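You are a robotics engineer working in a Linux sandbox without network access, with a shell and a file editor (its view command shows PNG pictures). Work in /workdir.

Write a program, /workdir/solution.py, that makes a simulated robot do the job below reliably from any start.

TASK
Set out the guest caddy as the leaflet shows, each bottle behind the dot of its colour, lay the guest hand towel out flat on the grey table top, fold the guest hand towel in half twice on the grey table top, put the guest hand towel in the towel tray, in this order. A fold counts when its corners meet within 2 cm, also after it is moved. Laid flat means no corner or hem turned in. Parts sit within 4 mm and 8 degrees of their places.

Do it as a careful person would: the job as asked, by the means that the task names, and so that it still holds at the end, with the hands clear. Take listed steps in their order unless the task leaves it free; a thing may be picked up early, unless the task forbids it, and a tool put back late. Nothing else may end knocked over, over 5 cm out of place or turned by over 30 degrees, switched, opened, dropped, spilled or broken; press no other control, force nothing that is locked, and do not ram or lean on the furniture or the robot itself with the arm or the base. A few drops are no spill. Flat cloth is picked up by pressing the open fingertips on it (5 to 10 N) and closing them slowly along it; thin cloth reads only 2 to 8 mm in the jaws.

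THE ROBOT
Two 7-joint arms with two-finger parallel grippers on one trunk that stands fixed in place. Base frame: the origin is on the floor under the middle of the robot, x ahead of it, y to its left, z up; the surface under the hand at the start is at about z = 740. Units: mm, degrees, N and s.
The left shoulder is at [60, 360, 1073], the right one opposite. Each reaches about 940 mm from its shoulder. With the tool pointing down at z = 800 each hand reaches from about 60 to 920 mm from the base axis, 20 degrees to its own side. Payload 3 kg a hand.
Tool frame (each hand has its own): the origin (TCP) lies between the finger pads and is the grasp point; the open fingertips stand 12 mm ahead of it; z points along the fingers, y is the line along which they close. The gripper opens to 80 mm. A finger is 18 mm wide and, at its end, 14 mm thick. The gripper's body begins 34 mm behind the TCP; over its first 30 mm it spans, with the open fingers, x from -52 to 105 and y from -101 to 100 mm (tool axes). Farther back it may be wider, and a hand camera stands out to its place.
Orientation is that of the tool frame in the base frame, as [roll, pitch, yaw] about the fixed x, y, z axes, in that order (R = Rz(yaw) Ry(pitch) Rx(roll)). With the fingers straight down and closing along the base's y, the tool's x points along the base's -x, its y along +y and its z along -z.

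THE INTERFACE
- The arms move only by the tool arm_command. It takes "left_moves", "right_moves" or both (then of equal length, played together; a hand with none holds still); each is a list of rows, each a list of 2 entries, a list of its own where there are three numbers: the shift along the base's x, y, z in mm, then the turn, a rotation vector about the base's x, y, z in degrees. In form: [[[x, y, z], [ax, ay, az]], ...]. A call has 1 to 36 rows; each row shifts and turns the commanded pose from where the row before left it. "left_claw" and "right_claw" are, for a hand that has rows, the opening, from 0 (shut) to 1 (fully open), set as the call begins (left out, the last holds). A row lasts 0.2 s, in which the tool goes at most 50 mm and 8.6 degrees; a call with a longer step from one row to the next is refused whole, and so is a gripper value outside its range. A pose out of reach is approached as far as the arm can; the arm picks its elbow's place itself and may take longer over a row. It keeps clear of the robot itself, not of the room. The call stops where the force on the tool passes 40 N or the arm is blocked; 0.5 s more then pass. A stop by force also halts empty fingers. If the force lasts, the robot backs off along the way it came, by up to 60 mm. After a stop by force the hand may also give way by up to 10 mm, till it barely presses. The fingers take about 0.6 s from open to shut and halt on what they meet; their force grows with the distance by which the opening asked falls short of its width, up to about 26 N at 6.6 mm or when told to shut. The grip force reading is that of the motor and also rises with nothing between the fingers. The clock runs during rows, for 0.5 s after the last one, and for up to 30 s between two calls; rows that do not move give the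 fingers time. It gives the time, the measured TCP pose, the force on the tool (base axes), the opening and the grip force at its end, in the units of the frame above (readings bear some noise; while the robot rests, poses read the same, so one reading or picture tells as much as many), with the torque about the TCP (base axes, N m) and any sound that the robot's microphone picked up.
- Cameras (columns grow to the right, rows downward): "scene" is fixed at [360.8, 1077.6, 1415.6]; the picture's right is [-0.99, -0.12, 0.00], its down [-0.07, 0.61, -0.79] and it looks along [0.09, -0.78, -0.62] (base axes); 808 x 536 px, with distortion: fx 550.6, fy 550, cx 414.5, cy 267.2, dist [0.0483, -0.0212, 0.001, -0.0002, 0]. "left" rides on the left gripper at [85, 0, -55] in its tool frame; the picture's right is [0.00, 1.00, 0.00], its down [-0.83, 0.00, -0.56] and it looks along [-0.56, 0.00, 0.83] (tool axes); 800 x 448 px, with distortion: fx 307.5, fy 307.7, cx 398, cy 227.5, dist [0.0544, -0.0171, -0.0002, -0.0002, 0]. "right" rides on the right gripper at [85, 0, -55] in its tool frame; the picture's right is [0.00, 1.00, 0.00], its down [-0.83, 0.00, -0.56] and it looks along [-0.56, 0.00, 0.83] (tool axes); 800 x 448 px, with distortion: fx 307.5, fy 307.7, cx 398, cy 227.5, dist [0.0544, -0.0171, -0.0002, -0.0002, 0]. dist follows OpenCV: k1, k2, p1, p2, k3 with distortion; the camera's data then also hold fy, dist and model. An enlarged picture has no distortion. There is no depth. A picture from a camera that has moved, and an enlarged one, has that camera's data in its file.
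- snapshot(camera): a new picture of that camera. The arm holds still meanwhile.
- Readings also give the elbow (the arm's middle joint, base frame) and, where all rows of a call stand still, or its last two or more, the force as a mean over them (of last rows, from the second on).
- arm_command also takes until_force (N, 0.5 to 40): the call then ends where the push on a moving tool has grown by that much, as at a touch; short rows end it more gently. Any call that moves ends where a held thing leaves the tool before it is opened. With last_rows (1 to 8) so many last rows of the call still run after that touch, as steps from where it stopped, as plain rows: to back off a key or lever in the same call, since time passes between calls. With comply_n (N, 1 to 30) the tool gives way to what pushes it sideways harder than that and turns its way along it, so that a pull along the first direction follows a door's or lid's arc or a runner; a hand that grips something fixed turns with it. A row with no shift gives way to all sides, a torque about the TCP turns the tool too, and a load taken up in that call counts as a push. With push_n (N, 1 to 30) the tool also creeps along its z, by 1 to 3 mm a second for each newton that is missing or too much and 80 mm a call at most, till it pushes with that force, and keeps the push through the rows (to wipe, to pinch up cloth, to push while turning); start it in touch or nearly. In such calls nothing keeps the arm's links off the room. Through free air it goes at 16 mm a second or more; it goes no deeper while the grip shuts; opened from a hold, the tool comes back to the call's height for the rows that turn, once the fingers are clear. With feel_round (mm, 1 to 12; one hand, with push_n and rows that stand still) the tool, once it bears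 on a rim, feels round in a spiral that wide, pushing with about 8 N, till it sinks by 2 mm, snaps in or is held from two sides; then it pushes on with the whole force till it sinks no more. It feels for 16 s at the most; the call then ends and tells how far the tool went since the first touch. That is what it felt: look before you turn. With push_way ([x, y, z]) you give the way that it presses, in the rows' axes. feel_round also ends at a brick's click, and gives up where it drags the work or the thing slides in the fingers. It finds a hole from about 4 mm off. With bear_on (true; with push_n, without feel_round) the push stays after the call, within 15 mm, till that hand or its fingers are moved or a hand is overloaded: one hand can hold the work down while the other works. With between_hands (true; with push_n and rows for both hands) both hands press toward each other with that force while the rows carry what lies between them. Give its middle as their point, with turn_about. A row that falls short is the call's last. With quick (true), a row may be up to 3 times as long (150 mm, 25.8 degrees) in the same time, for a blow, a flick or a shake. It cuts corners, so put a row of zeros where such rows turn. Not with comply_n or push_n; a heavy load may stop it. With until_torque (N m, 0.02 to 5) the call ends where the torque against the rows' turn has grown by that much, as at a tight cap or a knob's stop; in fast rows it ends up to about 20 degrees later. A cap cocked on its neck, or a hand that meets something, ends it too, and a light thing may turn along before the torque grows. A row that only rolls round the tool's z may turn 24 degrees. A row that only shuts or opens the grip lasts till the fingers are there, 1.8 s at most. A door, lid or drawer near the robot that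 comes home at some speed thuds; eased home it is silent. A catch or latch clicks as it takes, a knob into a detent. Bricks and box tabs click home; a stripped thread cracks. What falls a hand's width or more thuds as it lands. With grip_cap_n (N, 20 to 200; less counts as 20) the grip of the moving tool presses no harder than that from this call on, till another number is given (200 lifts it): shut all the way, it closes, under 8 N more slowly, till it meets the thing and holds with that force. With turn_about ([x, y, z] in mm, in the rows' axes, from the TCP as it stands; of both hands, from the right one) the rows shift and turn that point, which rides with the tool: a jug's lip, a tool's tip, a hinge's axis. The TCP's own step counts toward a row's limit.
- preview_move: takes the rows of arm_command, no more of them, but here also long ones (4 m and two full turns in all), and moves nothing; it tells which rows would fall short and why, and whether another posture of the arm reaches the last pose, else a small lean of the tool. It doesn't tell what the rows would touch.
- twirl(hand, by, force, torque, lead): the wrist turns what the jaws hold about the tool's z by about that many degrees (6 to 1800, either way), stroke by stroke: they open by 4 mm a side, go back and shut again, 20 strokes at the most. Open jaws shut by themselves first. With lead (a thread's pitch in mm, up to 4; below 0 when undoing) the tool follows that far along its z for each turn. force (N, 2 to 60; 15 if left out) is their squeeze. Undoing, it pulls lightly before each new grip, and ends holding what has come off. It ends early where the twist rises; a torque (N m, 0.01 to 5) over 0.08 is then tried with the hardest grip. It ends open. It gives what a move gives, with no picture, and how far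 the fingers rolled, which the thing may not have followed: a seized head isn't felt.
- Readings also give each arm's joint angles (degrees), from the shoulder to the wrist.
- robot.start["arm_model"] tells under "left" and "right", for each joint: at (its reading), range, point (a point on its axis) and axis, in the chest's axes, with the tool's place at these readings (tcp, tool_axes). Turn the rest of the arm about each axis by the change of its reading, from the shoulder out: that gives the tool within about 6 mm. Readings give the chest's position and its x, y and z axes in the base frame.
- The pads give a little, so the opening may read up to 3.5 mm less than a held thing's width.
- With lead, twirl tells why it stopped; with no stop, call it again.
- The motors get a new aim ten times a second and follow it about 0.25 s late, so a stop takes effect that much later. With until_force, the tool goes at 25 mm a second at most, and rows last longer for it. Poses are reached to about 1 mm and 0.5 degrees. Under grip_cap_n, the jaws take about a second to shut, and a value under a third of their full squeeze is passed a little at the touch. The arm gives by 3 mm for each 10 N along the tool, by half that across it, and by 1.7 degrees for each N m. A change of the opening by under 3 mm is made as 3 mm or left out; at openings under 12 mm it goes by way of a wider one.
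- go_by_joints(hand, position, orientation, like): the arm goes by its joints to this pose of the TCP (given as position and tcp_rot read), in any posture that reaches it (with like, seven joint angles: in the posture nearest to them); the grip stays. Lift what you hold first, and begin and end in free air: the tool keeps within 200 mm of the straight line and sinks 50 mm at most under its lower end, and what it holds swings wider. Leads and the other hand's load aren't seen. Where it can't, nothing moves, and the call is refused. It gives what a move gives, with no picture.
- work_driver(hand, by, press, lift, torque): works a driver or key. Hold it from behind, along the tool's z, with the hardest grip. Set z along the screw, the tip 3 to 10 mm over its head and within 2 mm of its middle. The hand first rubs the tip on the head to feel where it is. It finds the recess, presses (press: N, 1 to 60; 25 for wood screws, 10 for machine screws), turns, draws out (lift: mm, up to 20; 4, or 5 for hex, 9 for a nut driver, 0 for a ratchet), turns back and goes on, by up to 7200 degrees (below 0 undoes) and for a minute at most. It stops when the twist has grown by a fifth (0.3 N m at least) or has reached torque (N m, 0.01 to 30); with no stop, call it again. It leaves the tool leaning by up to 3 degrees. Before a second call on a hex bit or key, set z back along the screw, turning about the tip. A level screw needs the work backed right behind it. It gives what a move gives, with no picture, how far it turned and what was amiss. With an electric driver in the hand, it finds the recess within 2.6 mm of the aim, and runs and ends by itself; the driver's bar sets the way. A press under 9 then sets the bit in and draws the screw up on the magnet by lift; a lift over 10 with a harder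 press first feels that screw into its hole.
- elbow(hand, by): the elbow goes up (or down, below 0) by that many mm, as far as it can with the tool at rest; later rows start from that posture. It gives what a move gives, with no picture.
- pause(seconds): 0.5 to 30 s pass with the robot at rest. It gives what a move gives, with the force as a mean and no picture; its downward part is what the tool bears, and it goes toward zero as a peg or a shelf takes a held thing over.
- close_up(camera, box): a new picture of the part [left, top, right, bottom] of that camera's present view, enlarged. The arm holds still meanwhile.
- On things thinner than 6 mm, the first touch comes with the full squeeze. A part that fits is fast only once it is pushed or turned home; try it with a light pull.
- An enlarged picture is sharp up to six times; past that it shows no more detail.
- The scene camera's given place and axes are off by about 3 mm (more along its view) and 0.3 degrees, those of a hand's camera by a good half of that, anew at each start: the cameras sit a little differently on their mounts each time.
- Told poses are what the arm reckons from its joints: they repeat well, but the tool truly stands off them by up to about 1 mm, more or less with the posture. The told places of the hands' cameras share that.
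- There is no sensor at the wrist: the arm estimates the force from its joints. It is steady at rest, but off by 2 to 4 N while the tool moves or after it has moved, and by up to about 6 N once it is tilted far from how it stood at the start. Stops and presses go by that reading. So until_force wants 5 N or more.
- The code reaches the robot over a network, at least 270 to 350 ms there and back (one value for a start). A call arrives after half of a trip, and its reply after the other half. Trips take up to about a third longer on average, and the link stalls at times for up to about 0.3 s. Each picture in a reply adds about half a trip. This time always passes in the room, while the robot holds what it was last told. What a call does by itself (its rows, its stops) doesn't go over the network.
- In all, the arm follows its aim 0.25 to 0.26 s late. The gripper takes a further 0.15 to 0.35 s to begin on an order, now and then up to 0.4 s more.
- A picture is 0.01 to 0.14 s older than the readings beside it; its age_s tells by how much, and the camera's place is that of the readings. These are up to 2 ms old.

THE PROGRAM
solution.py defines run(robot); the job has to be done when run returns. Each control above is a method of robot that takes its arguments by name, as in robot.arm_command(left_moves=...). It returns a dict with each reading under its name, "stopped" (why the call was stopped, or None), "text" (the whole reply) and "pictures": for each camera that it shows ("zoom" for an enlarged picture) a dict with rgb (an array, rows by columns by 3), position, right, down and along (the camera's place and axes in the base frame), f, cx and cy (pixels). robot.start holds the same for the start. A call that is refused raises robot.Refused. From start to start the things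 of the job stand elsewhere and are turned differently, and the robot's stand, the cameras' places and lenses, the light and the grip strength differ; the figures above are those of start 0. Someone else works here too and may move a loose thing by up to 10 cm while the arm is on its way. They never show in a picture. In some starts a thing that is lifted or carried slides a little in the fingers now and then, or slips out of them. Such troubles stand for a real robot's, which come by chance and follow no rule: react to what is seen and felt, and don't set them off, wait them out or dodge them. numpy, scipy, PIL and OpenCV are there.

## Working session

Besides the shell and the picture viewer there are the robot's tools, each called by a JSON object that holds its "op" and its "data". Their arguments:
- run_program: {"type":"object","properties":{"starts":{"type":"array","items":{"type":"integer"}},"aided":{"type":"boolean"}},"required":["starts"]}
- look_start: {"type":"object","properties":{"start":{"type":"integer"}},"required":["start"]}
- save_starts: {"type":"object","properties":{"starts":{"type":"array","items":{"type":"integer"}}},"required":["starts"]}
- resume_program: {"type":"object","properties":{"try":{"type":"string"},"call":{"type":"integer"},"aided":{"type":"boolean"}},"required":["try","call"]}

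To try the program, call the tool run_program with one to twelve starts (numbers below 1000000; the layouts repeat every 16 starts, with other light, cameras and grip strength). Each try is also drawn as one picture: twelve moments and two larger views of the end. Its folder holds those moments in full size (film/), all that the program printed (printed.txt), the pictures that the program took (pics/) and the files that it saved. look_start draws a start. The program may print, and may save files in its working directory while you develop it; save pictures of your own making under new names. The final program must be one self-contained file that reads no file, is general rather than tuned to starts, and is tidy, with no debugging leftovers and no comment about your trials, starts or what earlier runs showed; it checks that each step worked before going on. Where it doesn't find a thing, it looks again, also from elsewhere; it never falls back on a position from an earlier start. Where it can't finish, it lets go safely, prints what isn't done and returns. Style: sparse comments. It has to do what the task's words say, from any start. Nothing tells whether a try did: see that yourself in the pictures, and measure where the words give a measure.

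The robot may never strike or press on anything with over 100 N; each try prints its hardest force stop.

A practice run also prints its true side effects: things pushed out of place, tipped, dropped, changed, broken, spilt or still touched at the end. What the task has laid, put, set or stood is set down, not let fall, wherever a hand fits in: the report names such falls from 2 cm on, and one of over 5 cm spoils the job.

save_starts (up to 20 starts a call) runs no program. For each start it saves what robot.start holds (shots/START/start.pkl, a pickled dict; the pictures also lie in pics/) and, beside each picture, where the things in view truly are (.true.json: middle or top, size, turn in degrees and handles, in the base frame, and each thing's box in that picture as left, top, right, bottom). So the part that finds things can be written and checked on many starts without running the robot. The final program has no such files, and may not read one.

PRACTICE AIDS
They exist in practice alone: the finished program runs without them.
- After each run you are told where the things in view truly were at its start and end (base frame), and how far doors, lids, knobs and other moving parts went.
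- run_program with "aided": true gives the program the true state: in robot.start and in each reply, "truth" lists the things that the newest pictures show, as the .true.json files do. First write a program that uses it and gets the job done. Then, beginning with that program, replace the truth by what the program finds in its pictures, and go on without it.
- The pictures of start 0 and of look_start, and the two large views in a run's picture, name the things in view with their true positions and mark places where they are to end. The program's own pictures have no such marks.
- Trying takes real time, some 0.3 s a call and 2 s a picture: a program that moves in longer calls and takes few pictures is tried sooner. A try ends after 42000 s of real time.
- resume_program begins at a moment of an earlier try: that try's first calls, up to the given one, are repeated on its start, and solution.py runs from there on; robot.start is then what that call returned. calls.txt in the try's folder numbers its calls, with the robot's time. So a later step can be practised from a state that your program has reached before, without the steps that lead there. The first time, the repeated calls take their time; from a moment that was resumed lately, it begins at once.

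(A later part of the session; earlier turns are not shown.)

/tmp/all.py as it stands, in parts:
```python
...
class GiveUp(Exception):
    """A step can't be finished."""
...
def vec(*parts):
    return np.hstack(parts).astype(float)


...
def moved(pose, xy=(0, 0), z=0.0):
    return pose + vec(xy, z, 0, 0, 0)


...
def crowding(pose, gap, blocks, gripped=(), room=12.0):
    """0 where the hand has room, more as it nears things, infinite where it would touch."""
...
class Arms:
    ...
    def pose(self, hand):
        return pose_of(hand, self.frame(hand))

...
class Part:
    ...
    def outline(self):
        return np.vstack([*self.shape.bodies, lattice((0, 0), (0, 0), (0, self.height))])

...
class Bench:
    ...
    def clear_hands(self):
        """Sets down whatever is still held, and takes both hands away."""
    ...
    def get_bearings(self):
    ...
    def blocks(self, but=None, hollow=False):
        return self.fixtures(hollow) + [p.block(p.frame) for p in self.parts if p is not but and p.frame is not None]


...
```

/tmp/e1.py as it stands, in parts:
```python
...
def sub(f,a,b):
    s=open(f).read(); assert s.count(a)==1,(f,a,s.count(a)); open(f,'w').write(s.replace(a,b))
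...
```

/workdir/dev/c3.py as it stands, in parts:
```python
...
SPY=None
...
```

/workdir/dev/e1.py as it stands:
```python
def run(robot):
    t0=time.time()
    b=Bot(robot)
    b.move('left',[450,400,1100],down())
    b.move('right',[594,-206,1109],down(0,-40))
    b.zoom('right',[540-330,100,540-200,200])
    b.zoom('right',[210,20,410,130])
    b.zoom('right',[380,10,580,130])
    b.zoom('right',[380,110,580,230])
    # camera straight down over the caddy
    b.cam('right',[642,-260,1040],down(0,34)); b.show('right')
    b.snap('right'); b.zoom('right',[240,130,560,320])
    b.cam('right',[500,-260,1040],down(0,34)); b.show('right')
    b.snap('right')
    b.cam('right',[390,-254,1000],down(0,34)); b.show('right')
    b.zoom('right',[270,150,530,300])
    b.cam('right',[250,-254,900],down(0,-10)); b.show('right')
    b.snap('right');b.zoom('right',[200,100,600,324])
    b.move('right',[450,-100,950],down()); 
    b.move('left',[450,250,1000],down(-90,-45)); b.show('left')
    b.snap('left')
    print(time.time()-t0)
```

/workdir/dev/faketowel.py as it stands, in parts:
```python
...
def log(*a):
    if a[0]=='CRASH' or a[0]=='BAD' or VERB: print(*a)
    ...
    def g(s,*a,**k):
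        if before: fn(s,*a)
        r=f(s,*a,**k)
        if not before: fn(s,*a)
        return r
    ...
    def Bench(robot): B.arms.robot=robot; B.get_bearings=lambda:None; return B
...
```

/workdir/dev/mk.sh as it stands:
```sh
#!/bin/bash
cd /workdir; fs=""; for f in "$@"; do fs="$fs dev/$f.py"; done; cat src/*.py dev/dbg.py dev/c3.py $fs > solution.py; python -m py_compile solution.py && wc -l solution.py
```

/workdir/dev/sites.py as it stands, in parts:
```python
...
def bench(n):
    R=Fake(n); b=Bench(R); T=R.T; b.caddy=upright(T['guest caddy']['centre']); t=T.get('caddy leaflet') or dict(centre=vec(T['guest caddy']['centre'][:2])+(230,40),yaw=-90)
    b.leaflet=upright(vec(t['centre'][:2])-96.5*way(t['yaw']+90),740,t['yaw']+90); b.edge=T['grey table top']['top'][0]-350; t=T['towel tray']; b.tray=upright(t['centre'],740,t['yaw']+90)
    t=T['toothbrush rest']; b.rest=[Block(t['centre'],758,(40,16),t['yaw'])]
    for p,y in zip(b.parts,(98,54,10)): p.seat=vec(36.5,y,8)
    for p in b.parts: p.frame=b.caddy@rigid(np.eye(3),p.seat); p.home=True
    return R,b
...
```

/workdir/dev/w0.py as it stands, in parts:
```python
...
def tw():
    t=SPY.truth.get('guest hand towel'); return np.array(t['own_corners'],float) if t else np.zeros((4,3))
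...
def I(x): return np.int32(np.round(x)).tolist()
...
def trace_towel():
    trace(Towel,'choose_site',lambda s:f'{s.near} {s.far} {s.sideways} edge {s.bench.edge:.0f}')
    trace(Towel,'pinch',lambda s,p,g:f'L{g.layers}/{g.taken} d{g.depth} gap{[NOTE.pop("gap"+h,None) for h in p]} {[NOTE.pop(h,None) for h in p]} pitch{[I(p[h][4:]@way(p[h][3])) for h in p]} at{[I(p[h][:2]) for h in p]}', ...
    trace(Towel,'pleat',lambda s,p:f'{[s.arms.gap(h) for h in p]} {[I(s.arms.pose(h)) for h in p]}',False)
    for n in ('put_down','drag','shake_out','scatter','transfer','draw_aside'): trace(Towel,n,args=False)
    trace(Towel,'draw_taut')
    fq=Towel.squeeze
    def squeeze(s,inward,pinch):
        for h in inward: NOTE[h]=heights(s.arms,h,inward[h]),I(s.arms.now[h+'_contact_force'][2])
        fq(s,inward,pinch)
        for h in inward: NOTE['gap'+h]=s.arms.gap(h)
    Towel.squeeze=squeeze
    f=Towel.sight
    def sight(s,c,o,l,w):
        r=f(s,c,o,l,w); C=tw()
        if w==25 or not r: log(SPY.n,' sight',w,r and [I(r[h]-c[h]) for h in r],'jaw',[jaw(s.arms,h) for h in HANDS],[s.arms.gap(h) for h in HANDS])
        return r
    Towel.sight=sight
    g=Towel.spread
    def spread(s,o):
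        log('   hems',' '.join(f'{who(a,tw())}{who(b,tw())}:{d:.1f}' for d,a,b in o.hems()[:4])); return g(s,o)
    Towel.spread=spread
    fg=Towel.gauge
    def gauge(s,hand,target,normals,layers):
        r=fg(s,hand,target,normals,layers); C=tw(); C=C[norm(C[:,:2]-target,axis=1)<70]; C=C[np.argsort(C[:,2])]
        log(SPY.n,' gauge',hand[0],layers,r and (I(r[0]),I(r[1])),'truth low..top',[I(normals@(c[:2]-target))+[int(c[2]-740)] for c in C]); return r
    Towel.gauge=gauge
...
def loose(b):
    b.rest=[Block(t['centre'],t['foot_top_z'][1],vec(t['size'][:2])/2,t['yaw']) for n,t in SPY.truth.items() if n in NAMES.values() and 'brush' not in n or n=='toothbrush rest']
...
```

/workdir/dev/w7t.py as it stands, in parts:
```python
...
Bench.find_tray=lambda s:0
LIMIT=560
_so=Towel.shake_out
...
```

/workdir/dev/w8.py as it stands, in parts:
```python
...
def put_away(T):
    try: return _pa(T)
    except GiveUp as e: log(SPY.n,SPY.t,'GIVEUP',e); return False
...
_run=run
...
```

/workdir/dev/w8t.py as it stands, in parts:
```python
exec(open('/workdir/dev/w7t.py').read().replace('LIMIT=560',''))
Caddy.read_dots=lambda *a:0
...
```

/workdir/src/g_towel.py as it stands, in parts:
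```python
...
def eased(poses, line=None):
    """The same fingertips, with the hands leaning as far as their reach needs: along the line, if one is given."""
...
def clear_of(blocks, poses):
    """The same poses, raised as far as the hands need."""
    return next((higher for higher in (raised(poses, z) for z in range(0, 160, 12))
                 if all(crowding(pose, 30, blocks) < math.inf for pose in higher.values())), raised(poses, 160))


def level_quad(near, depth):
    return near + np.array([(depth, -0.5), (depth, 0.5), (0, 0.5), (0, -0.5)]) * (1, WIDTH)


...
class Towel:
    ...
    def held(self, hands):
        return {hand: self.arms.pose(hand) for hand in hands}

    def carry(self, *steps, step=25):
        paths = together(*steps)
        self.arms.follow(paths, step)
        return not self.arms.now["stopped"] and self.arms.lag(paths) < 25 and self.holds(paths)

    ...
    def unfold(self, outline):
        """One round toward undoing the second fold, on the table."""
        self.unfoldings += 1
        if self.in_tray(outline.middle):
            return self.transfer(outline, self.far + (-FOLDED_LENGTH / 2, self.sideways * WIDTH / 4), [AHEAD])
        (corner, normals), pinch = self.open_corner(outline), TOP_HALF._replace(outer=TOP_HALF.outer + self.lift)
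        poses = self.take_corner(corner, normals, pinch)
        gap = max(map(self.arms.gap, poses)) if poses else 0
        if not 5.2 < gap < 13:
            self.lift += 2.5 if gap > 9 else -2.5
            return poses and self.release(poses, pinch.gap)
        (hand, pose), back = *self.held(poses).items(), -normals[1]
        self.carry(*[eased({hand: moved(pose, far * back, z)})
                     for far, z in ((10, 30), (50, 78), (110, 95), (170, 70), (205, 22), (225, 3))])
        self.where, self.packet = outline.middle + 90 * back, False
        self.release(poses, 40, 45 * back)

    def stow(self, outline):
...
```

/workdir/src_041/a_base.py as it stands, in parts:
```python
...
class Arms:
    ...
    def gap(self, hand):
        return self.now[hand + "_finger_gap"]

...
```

```bash
cd /workdir; sed -i "s/'shake_out','scatter',/'shake_out','even_out','unfold',/" dev/w0.py; cat > dev/y1.py <<'EOF'
LIMIT=720
_full=run
def f1(T,tag):
    C=tw()[T.order]; f=vec(1,T.sideways,1); log(SPY.n,SPY.t,tag,I((C[1]-C[0])*f),I((C[2]-C[3])*f),'A',I(C[0][:2]),I(C[3][:2]))
_eo=Towel.even_out
def even_out(T,s,l):
    global NEAT
    NEAT=14.3; T.k=0; return _eo(T,s,l)
Towel.even_out=even_out
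_g=Towel.gauge
def gauge(T,h,t,n,layers):
    r=_g(T,h,t,n,layers)
    if layers==2 and h=='right': f1(T,'TRIM%d'%T.k); T.k+=1
    return r
Towel.gauge=gauge
_sh=Towel.shift
def shift(T,s,p):
    global NEAT
    NEAT=16.5; log('   shift',{h[0]:I(v*(1,T.sideways)) for h,v in s.items()}); return _sh(T,s,p)
Towel.shift=shift
_rl=Towel.release
def release(T,h,gap=50,shift=(0,0)):
    if gap==47 or gap==51: log('   drop lean',[I(T.arms.pose(k)[4:]) for k in h],[I(T.arms.pose(k)[:3]) for k in h])
    return _rl(T,h,gap,shift)
Towel.release=release
@guarded
def run(robot):
    if 'truth' not in robot.start and 'R' not in globals(): return _run(robot._r)
    trace_towel()
    b=Bench(robot); b.get_bearings(); loose(b); T=Towel(b)
    try:
        while SPY.t<LIMIT: r=T.put_away(); log(SPY.n,SPY.t,'DONE',r); T.shunned=[]
    except GiveUp as e: log('GIVEUP',e)
    b.clear_hands()
EOF
cat dev/w7t.py; cat > dev/y1t.py <<'EOF'
exec(open('/workdir/dev/w7t.py').read().replace('LIMIT=560',''))
Z=[0]
_g2=Towel.gauge
def gauge(T,h,t,n,layers):
    r=_g2(T,h,t,n,layers)
    if layers==2:
        Z[0]+=1; lead=(h=='left')==(T.sideways>0)
        return (vec(-7,18 if Z[0]<3 else 10) if lead else vec(3,-20)),vec(0,0)
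    return r
Towel.gauge=gauge
_pi=Towel.pinch
def pinch(T,p,g):
    r=_pi(T,p,g)
    for h in p: R.now[h+'_finger_gap']=4.3*g.taken
    return r
Towel.pinch=pinch
_un=Towel.unfold
def unfold(T,o):
    r=_un(T,o)
    if not T.packet: R.poly=level_quad(T.far-(207,0),207)
    return r
Towel.unfold=unfold
LIMIT=1100
EOF
cd dev; timeout 500 python faketowel.py w0.py,w8.py,y1.py,y1t.py 1 -v 2>&1 | cut -c1-200 | grep -v "^[0-9]* *gauge" | head -90
```

```text
_tr=Towel.transfer
def transfer(T,o,m,d):
    r=_tr(T,o,m,d); X=way(T.hem_end); R.poly=m+np.array([(103,-76),(103,76),(-103,76),(-103,-76)])@np.array([X,left_of(X)]); return r
Towel.transfer=transfer
Towel.scatter=lambda s,st,l:5
K=[0]
def gauge(s,*a):
    K[0]+=1; return vec(-2,-22+8*(K[0]%2==0)),vec(1,1)
Towel.gauge=gauge
Bench.find_tray=lambda s:0
LIMIT=560
_so=Towel.shake_out
def shake_out(s,o): _so(s,o); R.poly=level_quad(s.near+(20,0),330)
Towel.shake_out=shake_out
layout 1
1 0 choose_site -> None  [424.  14.] [624.  14.] 1 edge 388 cpu3
4 0.0 look a0.33 [188, 200, 210, 221] [[489, 79, 743], [633, -91, 743], [769, 22, 743], [760, 73, 743]] 1 750
   hems -0:5.3 01:5.7 -0:6.6 0-:6.6
13 0.0 pinch -> True  L1/1 d34 gap[11, 11] [([2.2, 0.0], 0), ([6.0, 3.8], 0)] pitch[0, 24] at[[688, 161], [512, 77]] 
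   lay sure
16 0.0 draw_taut 110.00 -> 188.00   
23 0.0 look a1.01 [412, 300, 414, 300] [[835, -134, 743], [835, 162, 743], [424, 162, 743], [424, -134, 743]] 1 750
34 0.0 pinch -> True  L1/1 d34 gap[11, 11] [([2.2, 0.0], 0), ([2.2, 0.0], 0)] pitch[0, 0] at[[437, 142], [437, -115]] 
40  sight 25 [[1, -2], [2, -1]] jaw [[], []] [4.3, 4.3]
   drop lean [[-22, 0], [-22, 0]] [[589, 154, 775], [579, -102, 775]]
52 0.0 pinch -> True  L2/1 d48 gap[11, 11] [([7.5, 7.2], 0), ([7.5, 7.2], 0)] pitch[0, 0] at[[600, 150], [605, -85]] 
   shift {'l': [-1, -7], 'r': [-1, -7]}
56 0.0 even_out -> 13.72   
56 0.0 ERR1 1 [-207, 0, 0] [-207, 0, 0]
59 0.0 look a0.48 [201, 290, 202, 290] [[624, -134, 743], [624, 162, 743], [417, 162, 743], [417, -134, 743]] 1 750
71 0.0 pinch -> True  L2/2 d56 gap[11, 11] [([9.6, 3.7], 0), ([6.9, 0.8], 0)] pitch[24, 6] at[[426, -112], [610, -110]] 
77  sight 25 [[3, 1], [-2, -1]] jaw [[], []] [8.6, 8.6]
84 0.0 look a0.23 [197, 143, 197, 143] [[624, 14, 743], [624, 162, 743], [417, 162, 743], [417, 14, 743]] 1 750
85 0.0 INSP table [3, 23] [[-207, 0, 3], [-207, -148, 3], [0, -148, 3]] 255 [197, 143, 197, 143] low [-9, 13] [4, -15]
94 0.0 pinch -> True  L4/1 d44 gap[11] [([16.8, 17.9], 0)] pitch[0] at[[596, 119]] 
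   shift {'l': [2, 18]}
99 0.0 look a0.23 [198, 143, 198, 143] [[624, 14, 743], [624, 162, 743], [417, 162, 743], [417, 14, 743]] 1 750
100 0.0 INSP table [3, 15] [[-207, 0, 3], [-207, -148, 3], [0, -148, 3]] 255 [198, 143, 198, 143]
100 0.0 ERR2 True 14.3 [[-207, 0, 3], [-207, -148, 3], [0, -148, 3]] 255
102 0.0 look a0.23 [198, 143, 198, 143] [[624, 14, 743], [624, 162, 743], [417, 162, 743], [417, 14, 743]] 1 750
104 0.0 look a0.23 [198, 143, 198, 143] [[624, 14, 743], [624, 162, 743], [417, 162, 743], [417, 14, 743]] 1 750
113 0.0 pinch -> True  L4/4 d66 gap[11] [([13.4, -0.1], 0)] pitch[0] at[[590, 105]] 
BAD ['transfer', 'transfer', 'carry'] left [748.2 361.4 786.  -96.    0.    0. ] 606 -51
118 0.0 transfer -> True   
120 0.0 look a0.23 [197, 146, 197, 147] [[790, 274, 743], [816, 423, 743], [613, 459, 743], [587, 310, 743]] 1 750
121 0.0 INSP tray [3, 23] [[-206, 0, 3], [-206, -152, 3], [0, -152, 3]] 256 [197, 146, 197, 147]
BAD ['take_corner', 'pinch', 'pinch'] left [777.9 385.  786.2 -10.2   0.2   1.1] 635 33
130 0.0 pinch -> True  L4/1 d44 gap[11] [([22.8, 23.9], 0)] pitch[0] at[[778, 385]] 
   shift {'l': [5, 18]}
BAD ['shift', 'shift', 'carry'] left [773.7 361.9 782.6 -10.2   0.2   1.1] 631 35
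135 0.0 look a0.23 [197, 146, 197, 147] [[790, 274, 743], [816, 423, 743], [613, 459, 743], [587, 310, 743]] 1 750
136 0.0 INSP tray [3, 15] [[-206, 0, 3], [-206, -152, 3], [0, -152, 3]] 256 [197, 146, 197, 147]
136 0.0 TRAY True 14.3 [[-206, 0, 3], [-206, -152, 3], [0, -152, 3]] 256
136 0.0 DONE True
137 0.0 choose_site -> None  [424.  14.] [624.  14.] 1 edge 388 cpu2
139 0.0 look a0.23 [197, 146, 197, 148] [[790, 274, 743], [816, 423, 743], [613, 459, 743], [587, 310, 743]] 1 750
   hems 30:6.4 12:6.5 3-:6.5 -2:6.5
BAD ['transfer', 'pinch', 'pinch'] left [ 770.1  372.4  793.6 -100.1   -9.7    1.7] 661 -56
BAD ['transfer', 'pinch', 'pinch'] left [ 770.1  372.4  775.3 -100.1   -9.7    1.7] 663 -56
148 0.0 pinch -> True  L4/4 d66 gap[11] [([19.4, 5.9], 0)] pitch[0] at[[770, 372]] 
BAD ['transfer', 'transfer', 'carry'] left [ 740.3  377.8  775.5 -100.1   -9.7    1.7] 633 -57
153 0.0 transfer -> True   
153 0.0 unfold -> True   
155 0.0 look a0.24 [197, 146, 197, 146] [[623, 12, 743], [623, 164, 743], [417, 164, 743], [417, 12, 743]] 1 750
   hems 02:5.9 20:5.9 31:6.0 13:6.0
164 0.0 pinch -> True  L4/2 d60 gap[11] [([15.2, 9.8], 0)] pitch[0] at[[558, 136]] 
167 0.0 unfold -> None   
170 0.0 look a0.49 [204, 295, 203, 295] [[624, -134, 743], [624, 162, 743], [417, 162, 743], [417, -134, 743]] 1 750
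   hems 23:1.6 01:1.8 -3:5.0 0-:5.1
179 0.0 pinch -> True  L2/1 d48 gap[11, 11] [([7.5, 8.1], 0), ([8.4, 9.0], 0)] pitch[0, 6] at[[601, -106], [601, 134]] 
   lay sure
182 0.0 draw_taut 111.63 -> 188.00   
189 0.0 look a1.01 [412, 300, 414, 300] [[835, -134, 743], [835, 162, 743], [424, 162, 743], [424, -134, 743]] 1 750
200 0.0 pinch -> True  L1/1 d34 gap[11, 11] [([2.2, 0.0], 0), ([2.2, 0.0], 0)] pitch[0, 0] at[[437, 142], [437, -115]] 
206  sight 25 [[1, -2], [2, -1]] jaw [[], []] [4.3, 4.3]
   drop lean [[-22, 0], [-22, 0]] [[589, 154, 775], [579, -102, 775]]
211 0.0 even_out -> 13.72   
211 0.0 ERR1 1 [-207, 0, 0] [-207, 0, 0]
214 0.0 look a0.48 [201, 290, 202, 290] [[624, -134, 743], [624, 162, 743], [417, 162, 743], [417, -134, 743]] 1 750
226 0.0 pinch -> True  L2/2 d56 gap[11, 11] [([9.6, 3.7], 0), ([6.9, 0.8], 0)] pitch[24, 6] at[[426, -112], [610, -110]] 
232  sight 25 [[3, 1], [-2, -1]] jaw [[], []] [8.6, 8.6]
239 0.0 look a0.23 [197, 143, 197, 143] [[624, 14, 743], [624, 162, 743], [417, 162, 743], [417, 14, 743]] 1 750
240 0.0 INSP table [3, 23] [[-207, 0, 3], [-207, -148, 3], [0, -148, 3]] 255 [197, 143, 197, 143] low [-9, 13] [4, -15]
249 0.0 pinch -> True  L4/1 d44 gap[11] [([16.8, 17.9], 0)] pitch[0] at[[596, 119]] 
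   shift {'l': [2, 18]}
254 0.0 look a0.23 [198, 143, 198, 143] [[624, 14, 743], [624, 162, 743], [417, 162, 743], [417, 14, 743]] 1 750
255 0.0 INSP table [3, 15] [[-207, 0, 3], [-207, -148, 3], [0, -148, 3]] 255 [198, 143, 198, 143]
255 0.0 ERR2 True 14.3 [[-207, 0, 3], [-207, -148, 3], [0, -148, 3]] 255
257 0.0 look a0.23 [198, 143, 198, 143] [[624, 14, 743], [624, 162, 743], [417, 162, 743], [417, 14, 743]] 1 750
259 0.0 look a0.23 [198, 143, 198, 143] [[624, 14, 743], [624, 162, 743], [417, 162, 743], [417, 14, 743]] 1 750
268 0.0 pinch -> True  L4/4 d66 gap[11] [([13.4, -0.1], 0)] pitch[0] at[[590, 105]] 
BAD ['transfer', 'transfer', 'carry'] left [748.2 361.4 786.  -96.    0.    0. ] 606 -51
273 0.0 transfer -> True   
275 0.0 look a0.23 [197, 146, 197, 147] [[790, 274, 743], [816, 423, 743], [613, 459, 743], [587, 310, 743]] 1 750
276 0.0 INSP tray [3, 23] [[-206, 0, 3], [-206, -152, 3], [0, -152, 3]] 256 [197, 146, 197, 147]
BAD ['take_corner', 'pinch', 'pinch'] left [777.9 385.  786.2 -10.2   0.2   1.1] 635 33
285 0.0 pinch -> True  L4/1 d44 gap[11] [([22.8, 23.9], 0)] pitch[0] at[[778, 385]] 
   shift {'l': [5, 18]}
BAD ['shift', 'shift', 'carry'] left [773.7 361.9 782.6 -10.2   0.2   1.1] 631 35
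290 0.0 look a0.23 [197, 146, 197, 147] [[790, 274, 743], [816, 423, 743], [613, 459, 743], [587, 310, 743]] 1 750
291 0.0 INSP tray [3, 15] [[-206, 0, 3], [-206, -152, 3], [0, -152, 3]] 256 [197, 146, 197, 147]
291 0.0 TRAY True 14.3 [[-206, 0, 3], [-206, -152, 3], [0, -152, 3]] 256
291 0.0 DONE True
292 0.0 choose_site -> None  [424.  14.] [624.  14.] 1 edge 388 cpu2
```

```bash
cd /workdir; cat > /tmp/e73.py <<'EOF'
exec(open('/tmp/e1.py').read().split("g='/workdir")[0])
g='/workdir/src/g_towel.py'
sub(g,'''        (hand, pose), back = *self.held(poses).items(), -normals[1]
        self.carry(*[eased({hand: moved(pose, far * back, z)})
                     for far, z in ((10, 30), (50, 78), (110, 95), (170, 70), (205, 22), (225, 3))])
        self.where, self.packet = outline.middle + 90 * back, False
        self.release(poses, 40, 45 * back)
''','''        (hand, pose), back, blocks = *self.held(poses).items(), -normals[1], self.bench.blocks()
        self.carry(*[clear_of(blocks, eased({hand: moved(pose, far * back, z)}))
                     for far, z in ((10, 30), (50, 78), (110, 95), (170, 70), (205, 22), (220, 3))])
        self.where, self.packet = outline.middle + 90 * back, False
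        room = crowding(moved(self.arms.pose(hand), 45 * back), 40, blocks) < math.inf
        self.release(poses, 40, 45 * room * back)
''')
EOF
python /tmp/e73.py; cd dev; sed -i 's/LIMIT=1100/LIMIT=0/' y1t.py; cat >> y1t.py <<'EOF'
_pa2=Towel.put_away; PA=[0]
def put_away(T):
    PA[0]+=1
    if PA[0]%3==0: raise GiveUp('enough')
    return _pa2(T)
Towel.put_away=put_away
LIMIT=1
EOF
for n in 0 2 3 6 7 9 10 11 12 14 8 13; do (timeout 500 python faketowel.py w0.py,w8.py,y1.py,y1t.py $n -v 2>&1 | cut -c1-160 | grep -E "layout|choose|CRASH|drop lean|BAD.*(unfold|even|turn_over)|unfold|Error" | awk '!s[$0]++' > /tmp/sm$n.txt &) ; done; sleep 100; for n in 0 2 3 6 7 9 10 11 12 14 8 13; do cat /tmp/sm$n.txt; done; nproc
```

```text
layout 0
1 0 choose_site -> None  [364. 286.] [564. 246.] 1 edge 288 
   drop lean [[-22, 0], [-22, 0]] [[528, 386, 775], [523, 130, 775]]
138 0.0 choose_site -> None  [364. 286.] [564. 246.] 1 edge 288 
154 0.0 unfold -> True   
168 0.0 unfold -> None   
layout 2
1 0 choose_site -> None  [374. -10.] [574. -10.] 1 edge 338 cpu3
   drop lean [[-22, 0], [-22, 0]] [[533, 132, 775], [534, -128, 775]]
137 0.0 choose_site -> None  [374. -10.] [574. -10.] 1 edge 338 cpu3
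153 0.0 unfold -> True   
167 0.0 unfold -> None   
layout 3
1 0 choose_site -> None  [404. 218.] [604. 178.] 1 edge 288 cpu2
   drop lean [[-22, 0], [-22, 0]] [[568, 321, 775], [566, 60, 775]]
137 0.0 choose_site -> None  [404. 218.] [604. 178.] 1 edge 288 cpu2
153 0.0 unfold -> True   
167 0.0 unfold -> None   
layout 6
1 0 choose_site -> None  [416.  22.] [616. -18.] 1 edge 388 cpu3
   drop lean [[-22, 0], [-22, 0]] [[581, 124, 775], [574, -136, 775]]
142 0.0 choose_site -> None  [416.  22.] [616. -18.] 1 edge 388 cpu3
158 0.0 unfold -> True   
174 0.0 unfold -> None   
layout 7
1 0 choose_site -> None  [358.  58.] [558.  58.] 1 edge 338 cpu3
   drop lean [[-22, 0], [-22, 0]] [[519, 198, 775], [516, -59, 775]]
136 0.0 choose_site -> None  [358.  58.] [558.  58.] 1 edge 338 cpu3
152 0.0 unfold -> True   
166 0.0 unfold -> None   
layout 9
1 0 choose_site -> None  [366.  38.] [566.  38.] 1 edge 338 cpu3
   drop lean [[-22, 0], [-22, 0]] [[529, 179, 775], [525, -80, 775]]
136 0.0 choose_site -> None  [366.  38.] [566.  38.] 1 edge 338 cpu3
152 0.0 unfold -> True   
166 0.0 unfold -> None   
layout 10
1 0 choose_site -> None  [424.  -2.] [624.  -2.] 1 edge 388 cpu3
   drop lean [[-22, 0], [-22, 0]] [[586, 141, 775], [581, -121, 775]]
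137 0.0 choose_site -> None  [424.  -2.] [624.  -2.] 1 edge 388 cpu3
153 0.0 unfold -> True   
167 0.0 unfold -> None   
layout 11
1 0 choose_site -> None  [382. -44.] [582. -44.] 1 edge 338 cpu3
   drop lean [[-22, 0], [-22, 0]] [[544, 98, 775], [539, -160, 775]]
142 0.0 choose_site -> None  [382. -44.] [582. -44.] 1 edge 338 cpu3
158 0.0 unfold -> True   
174 0.0 unfold -> None   
layout 12
1 0 choose_site -> None  [364. 178.] [564. 138.] 1 edge 288 cpu3
   drop lean [[-22, 0], [-22, 0]] [[527, 279, 775], [523, 20, 775]]
138 0.0 choose_site -> None  [364. 178.] [564. 138.] 1 edge 288 cpu3
154 0.0 unfold -> True   
168 0.0 unfold -> None   
layout 14
1 0 choose_site -> None  [370. 236.] [570. 196.] 1 edge 238 cpu2
   drop lean [[-22, 0], [-22, 0]] [[535, 341, 775], [527, 80, 775]]
138 0.0 choose_site -> None  [370. 236.] [570. 196.] 1 edge 238 cpu2
154 0.0 unfold -> True   
168 0.0 unfold -> None   
layout 8
1 0 choose_site -> None  [350.  16.] [550.  16.] 1 edge 338 cpu3
   drop lean [[-22, 0], [-22, 0]] [[511, 158, 775], [510, -101, 775]]
136 0.0 choose_site -> None  [350.  16.] [550.  16.] 1 edge 338 cpu3
152 0.0 unfold -> True   
166 0.0 unfold -> None   
layout 13
1 0 choose_site -> None  [216.  34.] [456.  74.] 1 edge 188 cpu3
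   drop lean [[-22, 12], [-22, 6]] [[418, 212, 774], [417, -46, 775]]
151 0.0 choose_site -> None  [216.  34.] [456.  74.] 1 edge 188 cpu3
167 0.0 unfold -> True   
181 0.0 unfold -> None   
2
```

```bash
cd /workdir; dev/mk.sh w0 w8 y1
```

```text
2553 solution.py
```

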